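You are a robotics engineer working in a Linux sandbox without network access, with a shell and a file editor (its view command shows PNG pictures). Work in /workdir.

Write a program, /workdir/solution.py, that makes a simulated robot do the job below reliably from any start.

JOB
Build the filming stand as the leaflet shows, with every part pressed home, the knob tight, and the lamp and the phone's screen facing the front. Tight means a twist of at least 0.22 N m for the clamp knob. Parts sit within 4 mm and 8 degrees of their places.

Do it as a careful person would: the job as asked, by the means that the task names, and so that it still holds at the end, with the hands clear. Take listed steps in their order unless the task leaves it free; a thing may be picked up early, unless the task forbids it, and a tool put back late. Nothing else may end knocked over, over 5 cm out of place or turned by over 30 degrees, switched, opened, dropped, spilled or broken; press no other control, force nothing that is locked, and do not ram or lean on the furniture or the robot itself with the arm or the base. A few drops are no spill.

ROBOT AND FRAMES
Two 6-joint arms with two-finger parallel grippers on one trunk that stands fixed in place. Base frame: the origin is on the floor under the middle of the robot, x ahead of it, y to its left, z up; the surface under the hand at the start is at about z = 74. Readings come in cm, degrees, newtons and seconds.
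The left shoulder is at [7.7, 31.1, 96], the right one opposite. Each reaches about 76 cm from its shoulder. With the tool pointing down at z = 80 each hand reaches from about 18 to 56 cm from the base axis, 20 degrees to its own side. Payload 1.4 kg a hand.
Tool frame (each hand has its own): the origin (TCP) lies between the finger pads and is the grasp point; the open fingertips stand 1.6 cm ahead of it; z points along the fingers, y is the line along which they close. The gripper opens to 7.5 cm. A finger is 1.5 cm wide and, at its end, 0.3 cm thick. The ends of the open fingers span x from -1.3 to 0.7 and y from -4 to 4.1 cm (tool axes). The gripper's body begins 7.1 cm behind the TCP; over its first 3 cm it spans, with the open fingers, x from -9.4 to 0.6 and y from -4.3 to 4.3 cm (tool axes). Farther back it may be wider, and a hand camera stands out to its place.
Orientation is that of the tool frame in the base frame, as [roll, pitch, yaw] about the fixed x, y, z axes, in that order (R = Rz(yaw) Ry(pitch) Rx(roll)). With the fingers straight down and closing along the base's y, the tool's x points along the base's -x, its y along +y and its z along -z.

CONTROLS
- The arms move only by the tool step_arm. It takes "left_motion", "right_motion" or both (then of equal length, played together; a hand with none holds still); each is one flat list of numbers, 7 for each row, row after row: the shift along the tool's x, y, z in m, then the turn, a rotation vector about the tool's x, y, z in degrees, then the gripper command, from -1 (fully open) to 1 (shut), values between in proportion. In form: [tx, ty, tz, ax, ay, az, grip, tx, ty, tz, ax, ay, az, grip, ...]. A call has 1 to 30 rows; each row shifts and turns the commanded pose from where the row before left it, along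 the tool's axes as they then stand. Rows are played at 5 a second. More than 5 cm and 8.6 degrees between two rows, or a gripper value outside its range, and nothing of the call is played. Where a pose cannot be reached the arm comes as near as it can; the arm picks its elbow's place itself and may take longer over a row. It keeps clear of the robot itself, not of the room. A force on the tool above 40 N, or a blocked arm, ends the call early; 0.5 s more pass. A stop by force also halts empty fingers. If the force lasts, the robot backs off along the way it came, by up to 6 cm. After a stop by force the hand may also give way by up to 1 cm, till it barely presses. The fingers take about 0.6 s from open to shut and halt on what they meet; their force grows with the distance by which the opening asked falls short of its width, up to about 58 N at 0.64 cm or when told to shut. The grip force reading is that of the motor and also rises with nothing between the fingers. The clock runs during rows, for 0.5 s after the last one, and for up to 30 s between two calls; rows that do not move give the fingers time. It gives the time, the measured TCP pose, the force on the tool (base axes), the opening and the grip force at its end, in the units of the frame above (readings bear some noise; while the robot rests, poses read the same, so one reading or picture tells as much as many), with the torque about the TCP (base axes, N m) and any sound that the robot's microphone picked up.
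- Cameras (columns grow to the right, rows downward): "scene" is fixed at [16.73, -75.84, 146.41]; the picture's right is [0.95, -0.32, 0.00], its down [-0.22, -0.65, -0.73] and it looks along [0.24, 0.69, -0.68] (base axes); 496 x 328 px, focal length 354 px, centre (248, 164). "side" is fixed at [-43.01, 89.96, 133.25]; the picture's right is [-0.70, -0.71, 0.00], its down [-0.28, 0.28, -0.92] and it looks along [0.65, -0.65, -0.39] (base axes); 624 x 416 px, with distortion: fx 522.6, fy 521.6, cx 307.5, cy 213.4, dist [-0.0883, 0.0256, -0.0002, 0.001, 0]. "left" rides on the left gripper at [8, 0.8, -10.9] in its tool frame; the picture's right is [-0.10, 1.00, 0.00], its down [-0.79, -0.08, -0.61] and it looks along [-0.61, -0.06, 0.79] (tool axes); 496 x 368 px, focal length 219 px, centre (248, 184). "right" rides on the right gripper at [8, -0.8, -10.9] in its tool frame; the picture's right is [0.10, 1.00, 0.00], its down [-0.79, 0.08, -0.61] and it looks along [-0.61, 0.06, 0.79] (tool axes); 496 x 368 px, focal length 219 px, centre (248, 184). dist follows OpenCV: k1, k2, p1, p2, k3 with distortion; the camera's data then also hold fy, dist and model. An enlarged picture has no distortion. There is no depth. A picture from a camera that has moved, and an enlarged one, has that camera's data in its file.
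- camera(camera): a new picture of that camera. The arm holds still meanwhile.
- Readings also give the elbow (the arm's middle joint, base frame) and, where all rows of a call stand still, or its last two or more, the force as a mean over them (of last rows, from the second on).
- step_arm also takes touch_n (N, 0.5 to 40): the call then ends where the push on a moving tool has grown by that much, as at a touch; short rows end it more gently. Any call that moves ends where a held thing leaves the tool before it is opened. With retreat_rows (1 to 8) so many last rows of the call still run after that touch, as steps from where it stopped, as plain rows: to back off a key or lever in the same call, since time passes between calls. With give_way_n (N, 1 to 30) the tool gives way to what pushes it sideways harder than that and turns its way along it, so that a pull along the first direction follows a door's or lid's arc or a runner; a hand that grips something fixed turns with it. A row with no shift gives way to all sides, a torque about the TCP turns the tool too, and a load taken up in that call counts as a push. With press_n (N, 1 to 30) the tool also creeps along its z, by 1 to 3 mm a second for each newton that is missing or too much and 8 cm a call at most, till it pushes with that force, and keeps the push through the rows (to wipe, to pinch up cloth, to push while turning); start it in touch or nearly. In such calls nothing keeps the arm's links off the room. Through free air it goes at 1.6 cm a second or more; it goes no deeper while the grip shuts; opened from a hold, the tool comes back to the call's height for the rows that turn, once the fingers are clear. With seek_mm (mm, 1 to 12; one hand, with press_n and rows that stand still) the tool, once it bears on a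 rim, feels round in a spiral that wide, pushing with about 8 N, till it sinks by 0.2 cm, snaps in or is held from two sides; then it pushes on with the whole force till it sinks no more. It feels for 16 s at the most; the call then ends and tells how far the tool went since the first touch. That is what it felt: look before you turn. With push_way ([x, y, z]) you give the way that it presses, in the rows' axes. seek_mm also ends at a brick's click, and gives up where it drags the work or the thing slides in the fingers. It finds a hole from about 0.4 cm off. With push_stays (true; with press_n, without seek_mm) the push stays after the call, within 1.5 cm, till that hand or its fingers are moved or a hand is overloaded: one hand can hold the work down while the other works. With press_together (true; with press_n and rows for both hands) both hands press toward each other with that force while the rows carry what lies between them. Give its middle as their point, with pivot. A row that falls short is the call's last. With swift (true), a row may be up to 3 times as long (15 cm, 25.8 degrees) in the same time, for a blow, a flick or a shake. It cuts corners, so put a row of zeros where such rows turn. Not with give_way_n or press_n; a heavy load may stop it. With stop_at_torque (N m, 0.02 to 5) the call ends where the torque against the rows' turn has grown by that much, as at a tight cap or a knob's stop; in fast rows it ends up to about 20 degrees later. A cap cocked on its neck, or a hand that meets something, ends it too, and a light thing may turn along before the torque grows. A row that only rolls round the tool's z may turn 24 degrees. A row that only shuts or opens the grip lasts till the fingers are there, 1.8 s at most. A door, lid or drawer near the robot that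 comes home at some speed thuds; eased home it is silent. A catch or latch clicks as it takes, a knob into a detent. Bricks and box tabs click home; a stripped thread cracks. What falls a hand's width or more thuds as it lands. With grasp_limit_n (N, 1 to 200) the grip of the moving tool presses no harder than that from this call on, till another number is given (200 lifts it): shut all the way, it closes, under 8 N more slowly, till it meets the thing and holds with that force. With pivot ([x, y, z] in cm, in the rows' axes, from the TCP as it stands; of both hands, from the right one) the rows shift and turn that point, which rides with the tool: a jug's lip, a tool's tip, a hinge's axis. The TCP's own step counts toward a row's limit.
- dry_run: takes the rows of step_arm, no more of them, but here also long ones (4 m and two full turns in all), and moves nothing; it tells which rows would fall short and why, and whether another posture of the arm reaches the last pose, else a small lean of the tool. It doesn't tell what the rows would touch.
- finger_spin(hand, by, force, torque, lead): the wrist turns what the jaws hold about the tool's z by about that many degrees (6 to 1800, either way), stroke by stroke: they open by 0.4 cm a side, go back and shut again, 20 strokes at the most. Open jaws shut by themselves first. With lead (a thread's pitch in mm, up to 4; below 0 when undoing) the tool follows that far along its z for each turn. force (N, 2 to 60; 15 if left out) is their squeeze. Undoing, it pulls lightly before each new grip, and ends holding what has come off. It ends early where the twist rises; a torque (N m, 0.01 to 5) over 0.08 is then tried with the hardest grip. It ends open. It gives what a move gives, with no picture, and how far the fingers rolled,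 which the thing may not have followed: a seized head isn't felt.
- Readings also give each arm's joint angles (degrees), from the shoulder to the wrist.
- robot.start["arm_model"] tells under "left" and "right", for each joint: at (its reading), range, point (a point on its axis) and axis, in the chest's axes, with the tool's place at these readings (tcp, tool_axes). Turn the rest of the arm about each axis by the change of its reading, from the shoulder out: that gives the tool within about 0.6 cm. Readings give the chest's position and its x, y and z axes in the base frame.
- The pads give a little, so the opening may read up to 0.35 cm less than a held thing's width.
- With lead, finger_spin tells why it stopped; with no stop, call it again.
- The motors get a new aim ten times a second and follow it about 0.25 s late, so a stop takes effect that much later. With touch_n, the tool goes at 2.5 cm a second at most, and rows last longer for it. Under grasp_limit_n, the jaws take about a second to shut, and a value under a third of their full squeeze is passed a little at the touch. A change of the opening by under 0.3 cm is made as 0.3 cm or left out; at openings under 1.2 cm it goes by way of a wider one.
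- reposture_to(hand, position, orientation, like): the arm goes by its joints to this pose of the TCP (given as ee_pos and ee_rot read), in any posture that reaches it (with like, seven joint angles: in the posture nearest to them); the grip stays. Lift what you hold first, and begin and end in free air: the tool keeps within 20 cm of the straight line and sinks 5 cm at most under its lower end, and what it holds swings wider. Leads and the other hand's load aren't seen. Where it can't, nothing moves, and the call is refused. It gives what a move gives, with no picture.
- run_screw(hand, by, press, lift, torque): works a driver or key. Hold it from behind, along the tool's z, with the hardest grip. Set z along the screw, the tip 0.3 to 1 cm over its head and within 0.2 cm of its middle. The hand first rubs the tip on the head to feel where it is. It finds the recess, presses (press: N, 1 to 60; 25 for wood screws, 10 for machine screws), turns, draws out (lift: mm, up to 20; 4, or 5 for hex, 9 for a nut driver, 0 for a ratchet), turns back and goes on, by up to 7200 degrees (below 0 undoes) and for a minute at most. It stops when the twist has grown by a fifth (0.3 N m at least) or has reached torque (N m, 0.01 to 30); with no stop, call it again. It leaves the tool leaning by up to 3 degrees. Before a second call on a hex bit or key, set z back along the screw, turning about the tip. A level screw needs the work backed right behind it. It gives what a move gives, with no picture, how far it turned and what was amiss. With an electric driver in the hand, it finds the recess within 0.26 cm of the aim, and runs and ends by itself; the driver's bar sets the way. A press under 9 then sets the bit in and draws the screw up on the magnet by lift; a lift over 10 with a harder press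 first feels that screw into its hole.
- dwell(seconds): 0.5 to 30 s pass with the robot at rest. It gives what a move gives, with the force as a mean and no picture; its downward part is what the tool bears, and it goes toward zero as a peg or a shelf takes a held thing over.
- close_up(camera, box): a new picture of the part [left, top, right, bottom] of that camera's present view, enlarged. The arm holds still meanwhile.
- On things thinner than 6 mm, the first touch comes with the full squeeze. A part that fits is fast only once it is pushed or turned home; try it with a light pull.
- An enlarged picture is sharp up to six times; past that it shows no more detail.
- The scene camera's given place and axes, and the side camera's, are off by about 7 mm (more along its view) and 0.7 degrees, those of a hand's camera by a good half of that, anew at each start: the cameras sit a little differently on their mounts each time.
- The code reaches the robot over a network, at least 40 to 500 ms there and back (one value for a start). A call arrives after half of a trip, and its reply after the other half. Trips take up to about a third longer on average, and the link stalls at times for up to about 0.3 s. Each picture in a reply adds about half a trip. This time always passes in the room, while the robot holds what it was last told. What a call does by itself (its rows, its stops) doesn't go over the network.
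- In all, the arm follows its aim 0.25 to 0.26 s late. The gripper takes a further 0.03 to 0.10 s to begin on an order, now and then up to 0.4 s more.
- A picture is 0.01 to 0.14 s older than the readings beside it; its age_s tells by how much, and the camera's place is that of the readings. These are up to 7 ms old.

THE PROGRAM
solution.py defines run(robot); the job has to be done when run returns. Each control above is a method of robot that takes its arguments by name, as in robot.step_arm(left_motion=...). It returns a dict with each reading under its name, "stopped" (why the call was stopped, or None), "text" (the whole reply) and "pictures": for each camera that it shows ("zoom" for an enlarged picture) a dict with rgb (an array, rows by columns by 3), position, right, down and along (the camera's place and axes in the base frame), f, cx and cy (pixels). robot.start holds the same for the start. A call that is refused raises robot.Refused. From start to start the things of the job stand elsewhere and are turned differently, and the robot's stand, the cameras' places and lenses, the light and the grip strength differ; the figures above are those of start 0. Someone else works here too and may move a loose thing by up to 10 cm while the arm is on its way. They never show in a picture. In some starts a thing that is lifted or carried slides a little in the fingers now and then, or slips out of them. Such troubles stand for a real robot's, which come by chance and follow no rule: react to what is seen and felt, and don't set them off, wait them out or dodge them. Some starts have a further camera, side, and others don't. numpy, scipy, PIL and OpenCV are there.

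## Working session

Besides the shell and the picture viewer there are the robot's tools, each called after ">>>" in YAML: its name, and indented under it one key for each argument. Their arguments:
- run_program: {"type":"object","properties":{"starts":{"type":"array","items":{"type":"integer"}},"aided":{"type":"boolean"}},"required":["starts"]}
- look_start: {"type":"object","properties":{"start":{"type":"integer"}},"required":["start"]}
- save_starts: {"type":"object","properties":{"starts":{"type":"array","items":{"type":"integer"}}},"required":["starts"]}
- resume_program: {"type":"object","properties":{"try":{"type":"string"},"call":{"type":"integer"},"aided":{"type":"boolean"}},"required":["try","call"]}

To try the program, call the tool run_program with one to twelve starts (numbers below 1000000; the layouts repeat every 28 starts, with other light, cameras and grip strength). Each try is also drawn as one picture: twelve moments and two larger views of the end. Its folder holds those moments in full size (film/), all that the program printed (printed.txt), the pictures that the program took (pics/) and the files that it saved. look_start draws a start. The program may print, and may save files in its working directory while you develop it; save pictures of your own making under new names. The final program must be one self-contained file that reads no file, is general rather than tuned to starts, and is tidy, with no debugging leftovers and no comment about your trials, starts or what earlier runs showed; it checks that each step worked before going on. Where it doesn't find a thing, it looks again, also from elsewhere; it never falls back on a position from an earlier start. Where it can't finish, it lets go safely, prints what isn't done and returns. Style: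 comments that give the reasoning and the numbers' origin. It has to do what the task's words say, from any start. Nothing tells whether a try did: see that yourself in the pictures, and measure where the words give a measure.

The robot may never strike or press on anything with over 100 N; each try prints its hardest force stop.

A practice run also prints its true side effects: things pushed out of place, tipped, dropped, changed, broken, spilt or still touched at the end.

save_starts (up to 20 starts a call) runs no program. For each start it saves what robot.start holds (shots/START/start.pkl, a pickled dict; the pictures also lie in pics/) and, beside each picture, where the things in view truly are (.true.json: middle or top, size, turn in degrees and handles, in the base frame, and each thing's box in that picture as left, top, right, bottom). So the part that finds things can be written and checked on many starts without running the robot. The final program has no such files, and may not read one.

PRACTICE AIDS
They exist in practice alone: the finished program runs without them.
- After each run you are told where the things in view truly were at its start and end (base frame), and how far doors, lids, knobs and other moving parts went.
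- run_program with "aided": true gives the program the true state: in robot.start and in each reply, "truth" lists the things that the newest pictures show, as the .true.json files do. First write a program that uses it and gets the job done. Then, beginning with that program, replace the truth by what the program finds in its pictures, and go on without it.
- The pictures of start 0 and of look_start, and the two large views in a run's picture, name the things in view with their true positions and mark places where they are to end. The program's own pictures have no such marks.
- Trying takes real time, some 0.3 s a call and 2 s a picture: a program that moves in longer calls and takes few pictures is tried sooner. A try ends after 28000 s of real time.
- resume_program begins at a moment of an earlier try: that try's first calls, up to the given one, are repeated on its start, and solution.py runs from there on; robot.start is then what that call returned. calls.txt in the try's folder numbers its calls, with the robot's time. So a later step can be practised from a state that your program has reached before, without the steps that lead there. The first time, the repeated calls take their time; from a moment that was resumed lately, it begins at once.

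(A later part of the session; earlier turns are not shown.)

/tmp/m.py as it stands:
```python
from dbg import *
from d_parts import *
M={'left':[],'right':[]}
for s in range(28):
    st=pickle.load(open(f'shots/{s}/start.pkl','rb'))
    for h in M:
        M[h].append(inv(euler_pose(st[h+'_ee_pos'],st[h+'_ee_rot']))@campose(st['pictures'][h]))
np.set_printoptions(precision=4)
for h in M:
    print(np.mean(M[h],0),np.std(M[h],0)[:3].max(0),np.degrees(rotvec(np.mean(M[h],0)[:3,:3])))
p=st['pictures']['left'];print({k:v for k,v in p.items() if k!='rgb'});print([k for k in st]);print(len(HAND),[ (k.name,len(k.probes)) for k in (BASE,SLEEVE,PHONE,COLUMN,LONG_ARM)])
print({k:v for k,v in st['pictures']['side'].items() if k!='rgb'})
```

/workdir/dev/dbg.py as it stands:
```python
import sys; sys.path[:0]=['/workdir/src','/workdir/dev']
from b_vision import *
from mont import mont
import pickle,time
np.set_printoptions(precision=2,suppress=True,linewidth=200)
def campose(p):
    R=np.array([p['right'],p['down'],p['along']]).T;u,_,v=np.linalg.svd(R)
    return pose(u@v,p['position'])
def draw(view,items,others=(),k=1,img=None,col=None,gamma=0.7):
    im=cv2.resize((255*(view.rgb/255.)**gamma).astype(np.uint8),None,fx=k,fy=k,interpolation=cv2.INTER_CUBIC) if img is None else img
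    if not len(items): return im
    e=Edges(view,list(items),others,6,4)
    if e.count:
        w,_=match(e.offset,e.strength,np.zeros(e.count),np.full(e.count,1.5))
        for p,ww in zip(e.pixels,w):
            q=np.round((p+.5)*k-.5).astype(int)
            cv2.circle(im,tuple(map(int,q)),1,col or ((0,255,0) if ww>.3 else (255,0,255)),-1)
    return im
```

>>> run_program:
  starts: [224,225,226,227]

```text
start 224: the program ran to its end; ended at 1975 s after 1062 calls; force stops 0; side effects: none; picture: runs/062_start224/film.png
truly, at the start (base frame, cm): stand base middle [41.2, 4.0, 76.3], turned -88.0 degrees; spacer sleeve middle [30.7, 17.4, 75.5], turned 132.0 degrees; short stand arm middle [42.8, 33.6, 75.6], turned 75.0 degrees; spacer sleeve middle [57.9, 17.8, 75.5], turned -154.0 degrees; long stand arm middle [45.7, 17.7, 75.6], turned -178.0 degrees; spacer sleeve middle [31.3, 44.3, 75.5], turned -21.0 degrees; medium stand arm middle [55.6, 11.2, 75.6], turned -93.0 degrees; phone middle [47.9, -11.8, 78.6], turned -178.0 degrees; shutter remote middle [30.1, -5.9, 75.4], turned 109.0 degrees; square column middle [58.4, -4.4, 75.9], turned -95.0 degrees; clamp knob middle [30.8, -14.8, 75.6], turned 2.0 degrees; microphone middle [52.9, 4.8, 75.7], turned -126.0 degrees; foam windscreen middle [35.0, -34.1, 76.1], turned -1.0 degrees; video lamp middle [49.8, -44.1, 75.1], turned -35.0 degrees; phone cradle middle [48.1, -15.5, 77.1], turned 2.0 degrees; work board middle [41.2, 4.0, 74.3], turned -88.0 degrees
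truly, at the end (base frame, cm): stand base middle [35.4, 13.0, 76.3], turned -87.0 degrees; spacer sleeve middle [37.9, 13.1, 79.3], turned -178.0 degrees; short stand arm middle [37.8, 16.6, 81.2], turned -88.0 degrees; spacer sleeve middle [38.0, 13.1, 83.1], turned -178.0 degrees; long stand arm middle [38.1, 7.6, 85.0], turned -88.0 degrees; spacer sleeve middle [37.9, 13.2, 86.9], turned -88.0 degrees; medium stand arm middle [34.2, 13.1, 88.8], turned -89.0 degrees; phone middle [30.0, 12.9, 93.8], turned -88.0 degrees; shutter remote middle [32.4, 6.1, 76.7], turned 93.0 degrees; square column middle [37.9, 13.2, 83.6], turned -177.0 degrees; clamp knob middle [37.9, 13.2, 90.8], turned 17.0 degrees; microphone middle [37.6, 20.6, 83.9], turned 2.0 degrees; foam windscreen middle [37.6, 20.6, 86.1], turned 47.0 degrees; video lamp middle [38.4, 1.6, 88.0], turned -88.0 degrees; phone cradle middle [29.9, 13.0, 90.1], turned 92.0 degrees
The stand is built and checked.

start 225: the program ran to its end; ended at 2125 s after 1110 calls; force stops 0; side effects: none; picture: runs/062_start225/film.png
truly, at the start (base frame, cm): stand base middle [52.9, 4.0, 76.3], turned 3.0 degrees; spacer sleeve middle [36.5, 40.2, 75.5], turned -28.0 degrees; short stand arm middle [60.3, 24.4, 75.6], turned -119.0 degrees; spacer sleeve middle [50.6, 39.2, 75.5], turned -26.0 degrees; long stand arm middle [64.6, 34.5, 75.6], turned -179.0 degrees; spacer sleeve middle [41.8, 31.2, 75.5], turned -63.0 degrees; medium stand arm middle [46.9, 18.9, 75.6], turned 75.0 degrees; phone middle [56.7, -14.9, 78.6], turned -179.0 degrees; shutter remote middle [35.2, -1.4, 75.4], turned 137.0 degrees; square column middle [40.9, -36.8, 75.9], turned -64.0 degrees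; clamp knob middle [39.7, -16.1, 75.6], turned 1.0 degrees; microphone middle [48.8, -40.0, 75.7], turned -167.0 degrees; foam windscreen middle [32.5, 4.6, 76.0], turned -140.0 degrees; video lamp middle [56.8, -41.6, 75.5], turned 20.0 degrees; phone cradle middle [49.6, -9.0, 75.5], turned 14.0 degrees; parts block middle [55.8, -31.9, 75.7], turned -89.0 degrees
truly, at the end (base frame, cm): stand base middle [38.2, 13.9, 76.3], turned -91.0 degrees; spacer sleeve middle [40.8, 13.8, 83.1], turned -92.0 degrees; short stand arm middle [40.8, 17.3, 81.2], turned -91.0 degrees; spacer sleeve middle [40.8, 13.8, 86.9], turned 179.0 degrees; long stand arm middle [40.6, 8.3, 85.0], turned -91.0 degrees; spacer sleeve middle [40.7, 13.8, 79.3], turned 89.0 degrees; medium stand arm middle [37.0, 14.0, 88.8], turned -92.0 degrees; phone middle [32.8, 14.1, 93.8], turned -90.0 degrees; shutter remote middle [34.7, 7.1, 76.7], turned 89.0 degrees; square column middle [40.7, 13.8, 83.6], turned 179.0 degrees; clamp knob middle [40.7, 13.8, 90.8], turned 30.0 degrees; microphone middle [40.9, 21.3, 83.9], turned -2.0 degrees; foam windscreen middle [40.9, 21.3, 86.1], turned 148.0 degrees; video lamp middle [40.5, 2.3, 88.0], turned -91.0 degrees; phone cradle middle [32.8, 14.1, 90.1], turned 90.0 degrees
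Trying again: the shutter remote is not where it was.
Trying again: the short arm is not in its seat.
The stand is built and checked.

start 226: the program ran to its end; ended at 1998 s after 1114 calls; force stops 0; side effects: none; picture: runs/062_start226/film.png
truly, at the start (base frame, cm): stand base middle [55.2, 7.8, 76.3], turned 165.0 degrees; spacer sleeve middle [35.2, 42.8, 75.5], turned -93.0 degrees; short stand arm middle [35.3, 22.6, 75.6], turned -21.0 degrees; spacer sleeve middle [60.7, 21.2, 75.5], turned 2.0 degrees; long stand arm middle [47.4, 36.6, 75.6], turned -152.0 degrees; spacer sleeve middle [58.0, 33.8, 75.5], turned -178.0 degrees; medium stand arm middle [44.6, 48.4, 75.6], turned -80.0 degrees; phone middle [52.1, -6.1, 78.6], turned 179.0 degrees; shutter remote middle [35.3, -18.5, 75.4], turned 5.0 degrees; square column middle [58.9, -15.5, 75.9], turned -3.0 degrees; clamp knob middle [38.0, -8.2, 75.6], turned 92.0 degrees; microphone middle [32.3, 2.9, 75.7], turned -76.0 degrees; foam windscreen middle [28.8, -25.0, 76.1], turned -106.0 degrees; video lamp middle [53.5, -32.6, 75.5], turned 178.0 degrees; phone cradle middle [52.0, -9.9, 77.1], turned -1.0 degrees; work board middle [46.3, 10.0, 74.3], turned -91.0 degrees
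truly, at the end (base frame, cm): stand base middle [34.2, 13.6, 76.3], turned -92.0 degrees; spacer sleeve middle [36.7, 13.4, 83.1], turned -93.0 degrees; short stand arm middle [36.9, 16.9, 81.2], turned -93.0 degrees; spacer sleeve middle [36.7, 13.5, 79.3], turned -3.0 degrees; long stand arm middle [36.4, 7.9, 85.0], turned -93.0 degrees; spacer sleeve middle [36.7, 13.5, 86.9], turned 177.0 degrees; medium stand arm middle [33.0, 13.7, 88.8], turned -93.0 degrees; phone middle [28.8, 13.9, 93.8], turned -93.0 degrees; shutter remote middle [30.6, 6.9, 76.7], turned -92.0 degrees; square column middle [36.7, 13.5, 83.6], turned 87.0 degrees; clamp knob middle [36.7, 13.5, 90.8], turned -54.0 degrees; microphone middle [37.1, 20.9, 83.9], turned -92.0 degrees; foam windscreen middle [37.1, 20.9, 86.1], turned -151.0 degrees; video lamp middle [36.2, 1.9, 88.0], turned -92.0 degrees; phone cradle middle [28.8, 14.0, 90.1], turned 86.0 degrees
Trying again: no free way for the right arm.
The stand is built and checked.

start 227: the program ran to its end; ended at 3521 s after 1661 calls; force stops 1, the hardest at 40 N; side effects: rig lamp on the floor; picture: runs/062_start227/film.png
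truly, at the start (base frame, cm): stand base middle [51.7, 9.6, 76.3], turned 90.0 degrees; spacer sleeve middle [41.6, 5.8, 75.5], turned 179.0 degrees; short stand arm middle [43.1, 30.6, 75.6], turned -162.0 degrees; spacer sleeve middle [49.9, 43.8, 75.5], turned 21.0 degrees; long stand arm middle [67.6, 16.5, 75.6], turned -98.0 degrees; spacer sleeve middle [64.6, 36.9, 75.5], turned -65.0 degrees; medium stand arm middle [35.9, 17.3, 75.6], turned -90.0 degrees; phone middle [56.7, -12.7, 78.6], turned -180.0 degrees; shutter remote middle [38.4, 0.3, 75.4], turned -172.0 degrees; square column middle [54.6, -5.4, 75.9], turned 167.0 degrees; clamp knob middle [38.4, -10.9, 75.6], turned -83.0 degrees; microphone middle [63.2, -5.1, 75.7], turned -32.0 degrees; foam windscreen middle [42.7, -17.7, 76.1], turned -153.0 degrees; video lamp middle [55.2, -39.9, 75.5], turned -3.0 degrees; phone cradle middle [30.6, -16.1, 74.9], turned 85.0 degrees; work board middle [50.5, 3.3, 74.3], turned -90.0 degrees
truly, at the end (base frame, cm): stand base middle [35.9, 13.0, 76.2], turned -88.0 degrees; spacer sleeve middle [38.3, 13.1, 79.3], turned -178.0 degrees; short stand arm middle [38.1, 16.6, 81.2], turned -88.0 degrees; spacer sleeve middle [38.2, 13.1, 83.1], turned -178.0 degrees; long stand arm middle [32.7, 12.9, 84.8], turned -178.0 degrees; spacer sleeve middle [38.2, 13.1, 86.8], turned -88.0 degrees; medium stand arm middle [34.4, 13.0, 88.6], turned -88.0 degrees; phone middle [56.6, -12.6, 78.6], turned -179.0 degrees; shutter remote middle [32.7, 6.1, 76.5], turned 92.0 degrees; square column middle [38.2, 13.1, 83.6], turned -177.0 degrees; clamp knob middle [38.0, 13.1, 90.7], turned -69.0 degrees; microphone middle [63.1, -5.0, 75.7], turned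 -32.0 degrees; foam windscreen middle [42.6, -17.6, 76.1], turned -154.0 degrees; video lamp middle [51.5, 9.7, 1.1], turned -134.0 degrees; phone cradle middle [30.1, 12.9, 89.9], turned 92.0 degrees
Trying again: the fingers did not close on the long arm as planned.
Trying again: the fingers did not close on the long arm as planned.
Trying again: the fingers did not close on the long arm as planned.
Trying again: no way to take the long arm.
Trying again: no way to take the long arm.
Trying again: the lamp is not in its seat.
Trying again: the fingers did not close on the lamp as planned.
Trying again: the lamp is not in its seat.
Trying again: the lamp is nowhere to be seen.
Trying again: the lamp is nowhere to be seen.
Trying again: the lamp is nowhere to be seen.
Trying again: the lamp is nowhere to be seen.
Trying again: the lamp is nowhere to be seen.
Trying again: the lamp is nowhere to be seen.
Giving up: nine tries have failed. Not done: lamp, microphone, phone, windscreen
```

```bash
cd /workdir; sed -n '/STEP long arm/,/STEP sleeve/p' runs/062_start227/log.txt | grep -v "settle\|base sup\|shutter\|column sup\|sleeve sup\|short arm sup\|CHECK" | cut -c1-170 | head -90
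```

```text
[488 t=961 cpu=96] STEP long arm 
  adopt long arm 0.25 clear [68.  16.1 75.3] tilt 1 1 views
[490 t=968 cpu=102] GRASP long arm left cost 23.9 slant 49 skew at [68.  16.1 75.3] grip [11.49 -0.41  2.62]
  o127 [492] long arm sup 0.76 n 274 d [-0.14  0.13  0.05 -0.18  0.2  -0.09] 
[500 t=990 cpu=102] SAYS Trying again: the fingers did not close on the long arm as planned.
[503 t=994 cpu=102] STEP long arm 
  adopt long arm 0.36 clear [70.4 16.9 75.3] tilt 8 1 views
[505 t=998 cpu=106] GRASP long arm left cost 20.1 slant 47 skew at [70.4 16.9 75.3] grip [-0.02 -0.34  2.13]
  o129 [507] long arm sup 0.75 n 293 d [-0.17 -0.13 -0.21  0.3   2.82 -0.06] 
[516 t=1022 cpu=106] SAYS Trying again: the fingers did not close on the long arm as planned.
[519 t=1026 cpu=106] STEP long arm afresh
  adopt long arm 0.31 clear [73.3 18.8 75. ] tilt 0 1 views
[521 t=1032 cpu=110] GRASP long arm left cost 24.2 slant 47 skew at [73.3 18.8 75. ] grip [-0.29 -0.3   2.58]
  o131 [523] long arm sup 0.78 n 323 d [ 0.02 -0.06 -0.25 -0.41  0.81 -0.26] 
[534 t=1057 cpu=110] SAYS Trying again: the fingers did not close on the long arm as planned.
[537 t=1062 cpu=110] STEP long arm 
  adopt long arm 0.13 clear [76.  21.  74.8] tilt 1 1 views
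  adopt long arm 0.21 clear [76. 21. 75.] tilt 1 2 views
  adopt long arm 0.28 clear [75.9 21.1 75. ] tilt 1 3 views
[544 t=1082 cpu=122] SAYS Trying again: no way to take the long arm.
[545 t=1094 cpu=122] STEP long arm afresh
  adopt long arm 0.13 clear [75.9 21.1 75. ] tilt 1 1 views
  adopt long arm 0.21 clear [75.9 21.1 75. ] tilt 1 2 views
  adopt long arm 0.26 clear [75.9 21.1 75. ] tilt 0 3 views
[552 t=1112 cpu=134] SAYS Trying again: no way to take the long arm.
[553 t=1123 cpu=134] STEP long arm 
  adopt long arm 0.14 clear [75.9 21.  75. ] tilt 1 1 views
  adopt long arm 0.23 clear [79.9 27.8 75. ] tilt 0 2 views
  adopt long arm 0.27 clear [79.9 27.8 75. ] tilt 0 3 views
[559 t=1137 cpu=140] GRASP long arm left cost 11.3 slant 48 skew at [79.9 27.8 75. ] grip [-1.28  0.03  2.24]
  o141 [561] long arm sup 0.80 n 200 d [-0.2  -0.1  -0.09 -0.07  0.92 -0.18] 
  width 3.37 want 3.574383614716249 off [ 0.11  0.   -0.25  0.53 -0.46 -0.04]
  rethink long arm left [-0.27 -0.04 -0.1  -1.17  4.37  1.82] pad [-0.85  0.07  1.19]
  o142 [573] long arm sup 0.77 n 83 d [ 0.   -0.01  0.   -0.03 -0.02 -0.33] 
  in hand [-0.36 -0.16 -0.36  2.45  4.98  1.51]
  direct 4.1
  o143 [576] long arm sup 0.76 n 170 d [-0.04  0.14  0.02 -0.03 -0.09 -0.63] 
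[576 t=1176 cpu=142] FIT left cost 4.1 slant 52 short 0.0
  o144 [577] long arm sup 0.68 n 56 d [ 0.01 -0.21 -0.06  0.21  0.17 -0.47] 
  o145 [592] long arm sup 0.62 n 35 d [ 0.02 -0.29 -0.03 -0.14  0.04 -0.47] 
  o146 [601] long arm sup 0.15 n 292 d [ 0.03 -0.07  0.07  0.22  0.13  0.43] 
  o147 [602] long arm sup 0.24 n 51 d [ 0.09 -0.21  0.08 -0.13 -0.35  0.5 ] 
  o148 [611] long arm sup 0.76 n 74 d [ 0.01 -0.22 -0.04  0.41  0.15 -0.43] 
  across>
  o149 [614] long arm sup 0.25 n 290 d [-0.02  0.01 -0.06  0.08  0.09 -1.43] 
  rethink long arm right [0. 0. 0. 0. 0. 0.] pad [-1.05  0.09  1.23]
  o149 [614] long arm sup 0.25 n 290 d [-0.02  0.01 -0.06  0.08  0.09 -1.41] 
  <across off [ 0.29 -0.69  7.6  -2.93 -0.57 -1.55]
  o150 [623] long arm sup 0.17 n 286 d [0.1  0.01 0.04 0.09 0.09 0.77] 
  o151 [624] long arm sup 0.23 n 53 d [ 0.12 -0.22  0.06 -0.09 -0.2   0.61] 
  o152 [625] long arm sup 0.75 n 108 d [ 0.03 -0.32 -0.03  0.17  0.13 -0.24] 
  tap[632] aim [-0.   -0.01] hover [ 0.43 -1.1 ] land [ 0.41 -1.27] h 1.86 rot [-5.  -1.8 -1. ]
  tap[638] aim [0.   0.04] hover [ 0.42 -1.11] land [ 0.42 -1.2 ] h 1.86 rot [-5.1 -1.4 -0.9]
  tap[644] aim [-0.    0.04] hover [ 0.43 -1.11] land [ 0.48 -1.15] h 1.81 rot [-5.1 -1.6 -0.9]
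  tap[650] aim [-0.02  0.02] hover [ 0.48 -1.01] land [ 0.56 -1.08] h 1.82 rot [-4.5 -1.7 -1. ]
  o153 [658] long arm sup 0.68 n 34 d [-0.01  0.11  0.02  0.04  0.38  0.6 ] 
  across>
  o154 [661] long arm sup 0.43 n 292 d [ 0.16 -0.76 -0.13 -2.17 -0.13 -0.24] 
  <across off [ 0.51 -1.64  7.51 -5.3  -1.3  -0.9 ]
  o155 [670] long arm sup 0.17 n 273 d [ 0.02 -0.08  0.06 -0.48  0.64  0.2 ] 
  o156 [671] long arm sup 0.38 n 60 d [-0.03 -0.17  0.07 -0.57  0.2  -0.42] 
  o157 [672] long arm sup 0.89 n 37 d [ 0.04 -0.48  0.14 -4.92  0.57 -0.33] 
  tap[679] aim [-0.01  0.03] hover [ 0.42 -1.29] land [ 0.45 -1.37] h 1.81 rot [-4.7 -1.5 -0.7]
  tap[685] aim [-0.01  0.03] hover [ 0.47 -1.27] land [ 0.49 -1.33] h 1.76 rot [-4.6 -2.  -1.1]
  tap[691] aim [-0.    0.03] hover [ 0.44 -1.26] land [ 0.46 -1.34] h 1.77 rot [-4.7 -2.1 -1.1]
  tap[697] aim [0.   0.03] hover [ 0.47 -1.21] land [ 0.48 -1.28] h 1.75 rot [-4.5 -1.4 -0.6]
  tap[703] aim [0.01 0.03] hover [ 0.47 -1.22] land [ 0.51 -1.27] h 1.74 rot [-4.5 -1.8 -1.1]
  tap[709] aim [-0.    0.02] hover [-0.07 -0.16] land [-0.02 -0.21] h -0.59 rot [-1.   0.1 -0.1]
  [715 t=1374 cpu=152] sink off [ 0.06 -0.31  0.25 -1.05 -0.4  -0.38] h 0.25
  o159 [719] long arm sup 0.82 n 76 d [ 0.04 -0.05  0.06 -0.79 -2.34  0.35] 
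  [719 t=1377 cpu=153] left high 0.05 
[719 t=1377 cpu=153] STEP sleeve 
```

```bash
cd /workdir; sed -n '/STEP short arm/,/STEP sleeve/p' runs/062_start225/log.txt | grep -v "settle\|base sup\|shutter\|column sup\|sleeve sup\|CHECK" | cut -c1-170 | head -50
```

```text
[307 t=638 cpu=82] STEP short arm 
  o102 [309] short arm sup 0.64 n 228 d [-0.04  0.23  0.06  0.3   0.08  0.18] 
  adopt short arm 0.23 clear [59.9 24.5 75.8] tilt 1 1 views
  o103 [311] short arm sup 0.78 n 257 d [ 0.03 -0.01 -0.15 -0.26  0.51 -0.54] 
  adopt short arm 0.37 clear [60.  24.5 75.7] tilt 1 2 views
[311 t=650 cpu=84] GRASP short arm left cost 4.3 slant 16  at [60.  24.5 75.7] grip [-0.18 -0.    1.93]
  o104 [314] short arm sup 0.63 n 248 d [-0.04  0.01 -0.02 -0.47  0.15 -0.07] 
  width 3.33 want 3.4 off [-0.09  0.01  0.07  0.17  0.42  0.02]
  o105 [325] short arm sup 0.63 n 261 d [ 0.04 -0.01  0.14 -0.13 -0.17 -0.29] 
  in hand [ 0.05  0.03 -0.02 -0.28  0.04  0.2 ]
  direct 3.0
  o106 [327] short arm sup 0.69 n 284 d [-0.   -0.12 -0.05 -4.44  1.11  0.47] 
[327 t=680 cpu=85] FIT left cost 3.0 slant 20 short 0.0
  o107 [328] short arm sup 0.68 n 174 d [-0.02 -0.   -0.02 -0.05 -0.14 -0.1 ] 
  o108 [334] short arm sup 0.63 n 284 d [ 0.01  0.02 -0.03 -0.   -0.11  0.02] 
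  o109 [338] short arm sup 0.73 n 53 d [-0.11  0.55 -0.28  0.51 -0.05 -0.12] 
  o110 [339] short arm sup 0.71 n 232 d [-0.01  0.07 -0.02 -0.56 -0.2  -0.09] 
  o111 [340] short arm sup 0.71 n 308 d [ 0.02  0.13  0.11  4.28 -0.59 -0.43] 
  tap[345] aim [-0.01 -0.  ] hover [-0.02  0.11] land [0.05 0.1 ] h -0.68 rot [-0.2  0.2 -0. ]
  [351 t=710 cpu=86] sink off [ 0.09  0.17  7.18  1.26 -1.67 -0.24] h 7.18
  o113 [355] short arm sup 0.35 n 231 d [ 0.15  0.11  0.38 -1.87  0.44  0.55] 
  o115 [358] short arm sup 0.20 n 223 d [ 0.09 -0.   -0.02 -0.23  0.06 -0.39] 
  o117 [361] short arm sup 0.24 n 310 d [ 0.05 -0.14  0.24  0.96  0.32  0.27] 
[361 t=724 cpu=88] SAYS Trying again: the short arm is not in its seat.
[364 t=731 cpu=88] STEP short arm 
  o118 [366] short arm sup 0.31 n 254 d [ -0.36  -0.44   1.79 -21.19 -19.25  -3.04] 
  adopt short arm 0.17 clear [40.8 17.4 88.9] tilt 15 1 views
  o119 [368] short arm sup 0.53 n 233 d [-0.08  0.03 -0.79  2.68  3.91 -0.39] 
  o119 [368] short arm sup 0.67 n 247 d [-0.02 -0.02 -0.12  0.48  2.58 -0.16] 
  adopt short arm 0.29 clear [40.8 17.4 88.7] tilt 5 2 views
[368 t=738 cpu=91] GRASP short arm left cost 2.5 slant 24  at [40.8 17.4 88.7] grip [0.24 0.   1.91]
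  o120 [371] short arm sup 0.70 n 265 d [-0.15 -0.04 -0.37  0.94  1.23 -0.14] 
  width 3.37 want 3.4 off [ 0.08 -0.07  0.01 -0.12 -0.13 -0.17]
  o121 [378] short arm sup 0.74 n 168 d [-0.   -0.04 -0.01 -0.67  0.83  0.22] 
  in hand [-0.04  0.   -0.01 -0.66  0.53 -0.52]
  direct 1.3
  o122 [381] short arm sup 0.71 n 168 d [ 0.    0.   -0.01 -0.05  0.06  0.06] 
[381 t=762 cpu=91] FIT left cost 1.3 slant 19 short 0.0
  o123 [382] short arm sup 0.73 n 150 d [ 0.01  0.31 -0.25  7.49 -0.46  0.02] 
  o124 [386] short arm sup 0.72 n 172 d [-0.04 -0.26  0.27 -7.22  0.74 -0.52] 
  o125 [391] short arm sup 0.73 n 186 d [-0.06 -0.18  0.12  0.51 -0.06  0.25] 
  o126 [392] short arm sup 0.00 n 0 d [0. 0. 0. 0. 0. 0.] 
  o127 [393] short arm sup 0.72 n 308 d [ 0.02  0.    0.01 -0.32 -0.05 -0.03] 
  tap[397] aim [0.01 0.  ] hover [-0.02  0.02] land [-0.04  0.03] h -1.04 rot [-0.2  0.1 -0.2]
  [401 t=788 cpu=92] sink off [ 0.03  0.06  0.24 -0.2   0.16 -0.  ] h 0.24
  o129 [405] short arm sup 0.65 n 225 d [-0.01  0.09 -0.24  0.52  0.35 -0.19] 
  [405 t=791 cpu=93] left high -0.04 
[405 t=791 cpu=93] STEP sleeve 
```

```bash
cd /workdir; cat dev/m.py | head -20; ./py dev/m.py 062_start227 4 400 o127 o129 o131 o141 o142 o143 o144 o146 o149 o154 o158 o159
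```

```text
# m.py run-folder out cols size files...
import sys,glob
from dbg import *
d=sorted(glob.glob('/workdir/runs/*'+sys.argv[1]))[-1]
ims=[]
for f in sys.argv[4:]:
    p=glob.glob(f'{d}/{f}*.jpg')+glob.glob(f'{d}/pics/{f}*.png')+glob.glob(f'{d}/film/{f}*.png')
    ims.append(cv2.imread(sorted(p)[0])[...,::-1].copy())
w=int(sys.argv[3]);mont(ims,'v/a.png',int(sys.argv[2]),size=(w,w*3//4))
```

View /workdir/v/a.png

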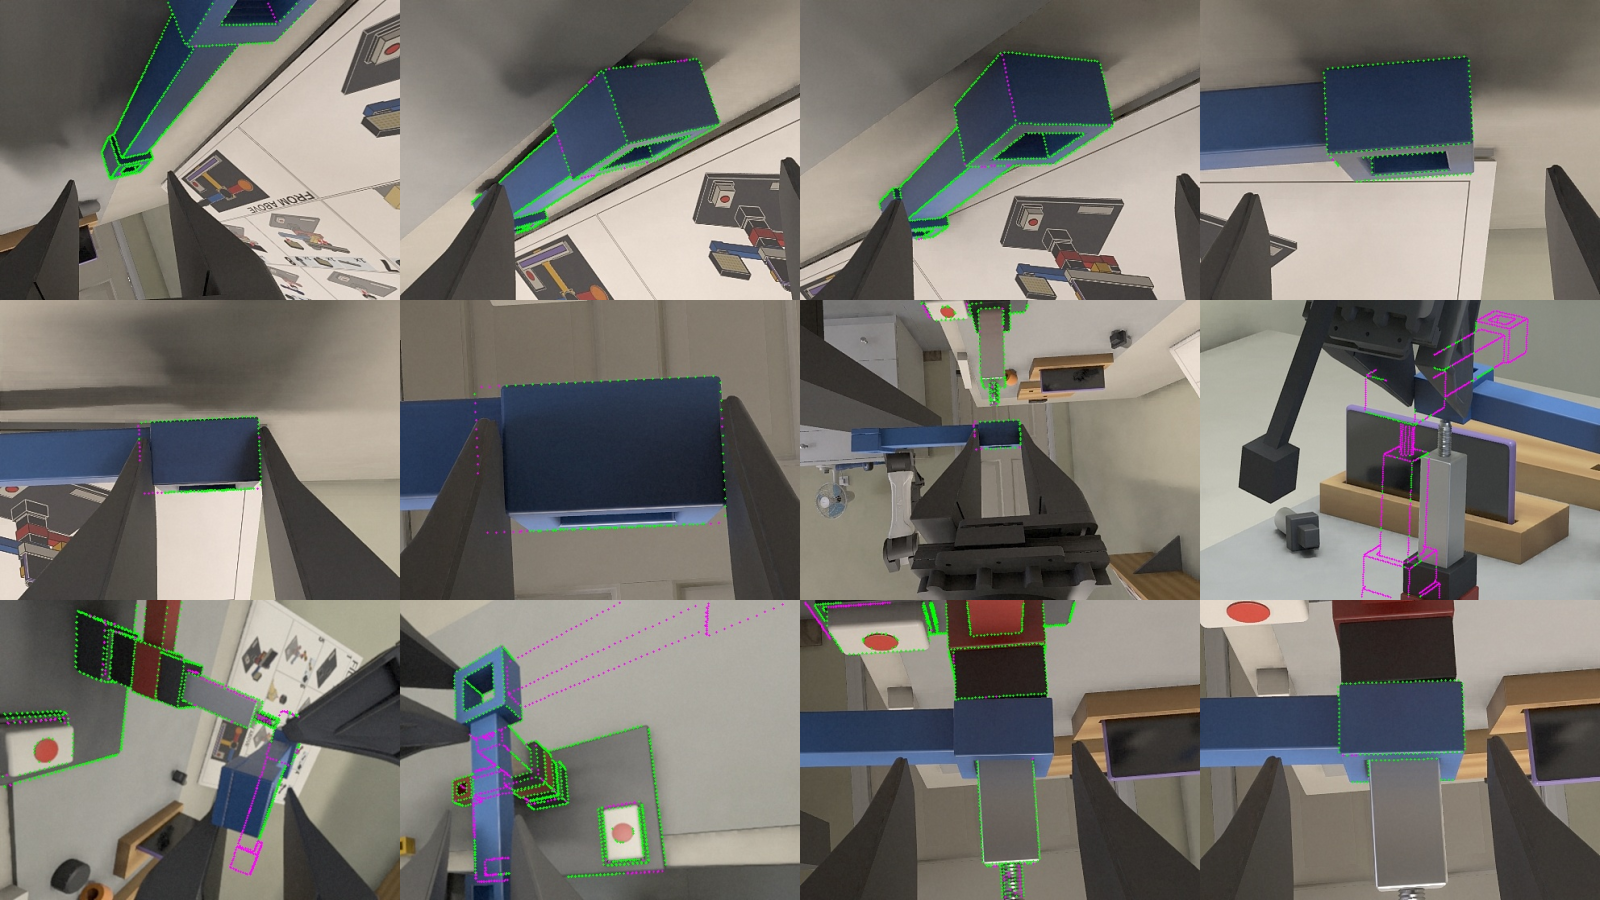

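```bash
cd /workdir; sed -n '/def skewed_holds/,/lowest = /p' src/h_plan.py; grep -h "GRASP long" runs/*_start{3,31,59,87,115,143,171,199}/log.txt 2>/dev/null | cut -c1-130 | head; echo; for r in runs/062_*; do grep -A18 "across>" $r/log.txt | awk '/across>/{f=1} f&&/ sup /{last=$0; if($0~/ base /&&!b){b=$0}} /<across/{if(f){split(b,x," sup ");print substr(x[2],1,10) " | " substr(last,3,48)};f=0;b=""}'; done | column -c 200
```

```text
    def skewed_holds(self, arm, thing, obstacles):
        """Pinches at a slant to a thing's faces. Where they are needed few fit, so the roomiest are varied over and over."""
        kind, plain, count = thing.kind, all_holds(thing.kind), 40000
        # A round thing rolls out from between the fingertips unless they are past its widest.
        steepest = 0.35 if kind.turns > 4 else 0.9
        which, skews = RANDOM.integers(len(plain), size=count), SKEWS * RANDOM.uniform(-1, 1, (count, 5))
        for step in (0.25, 0.2, 0.12, 0.08, 0):
            poses = skewed(plain.poses[which], skews)
            lowest = apply(thing.T @ poses, PALM[0].corners)[..., 2].min(1)
[452 t=902 cpu=95] GRASP long arm left cost 20.1 slant 33 skew at [67.8 16.8 75.6] grip [ 0.04 -0.42  2.45]
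bash: column: command not found
```

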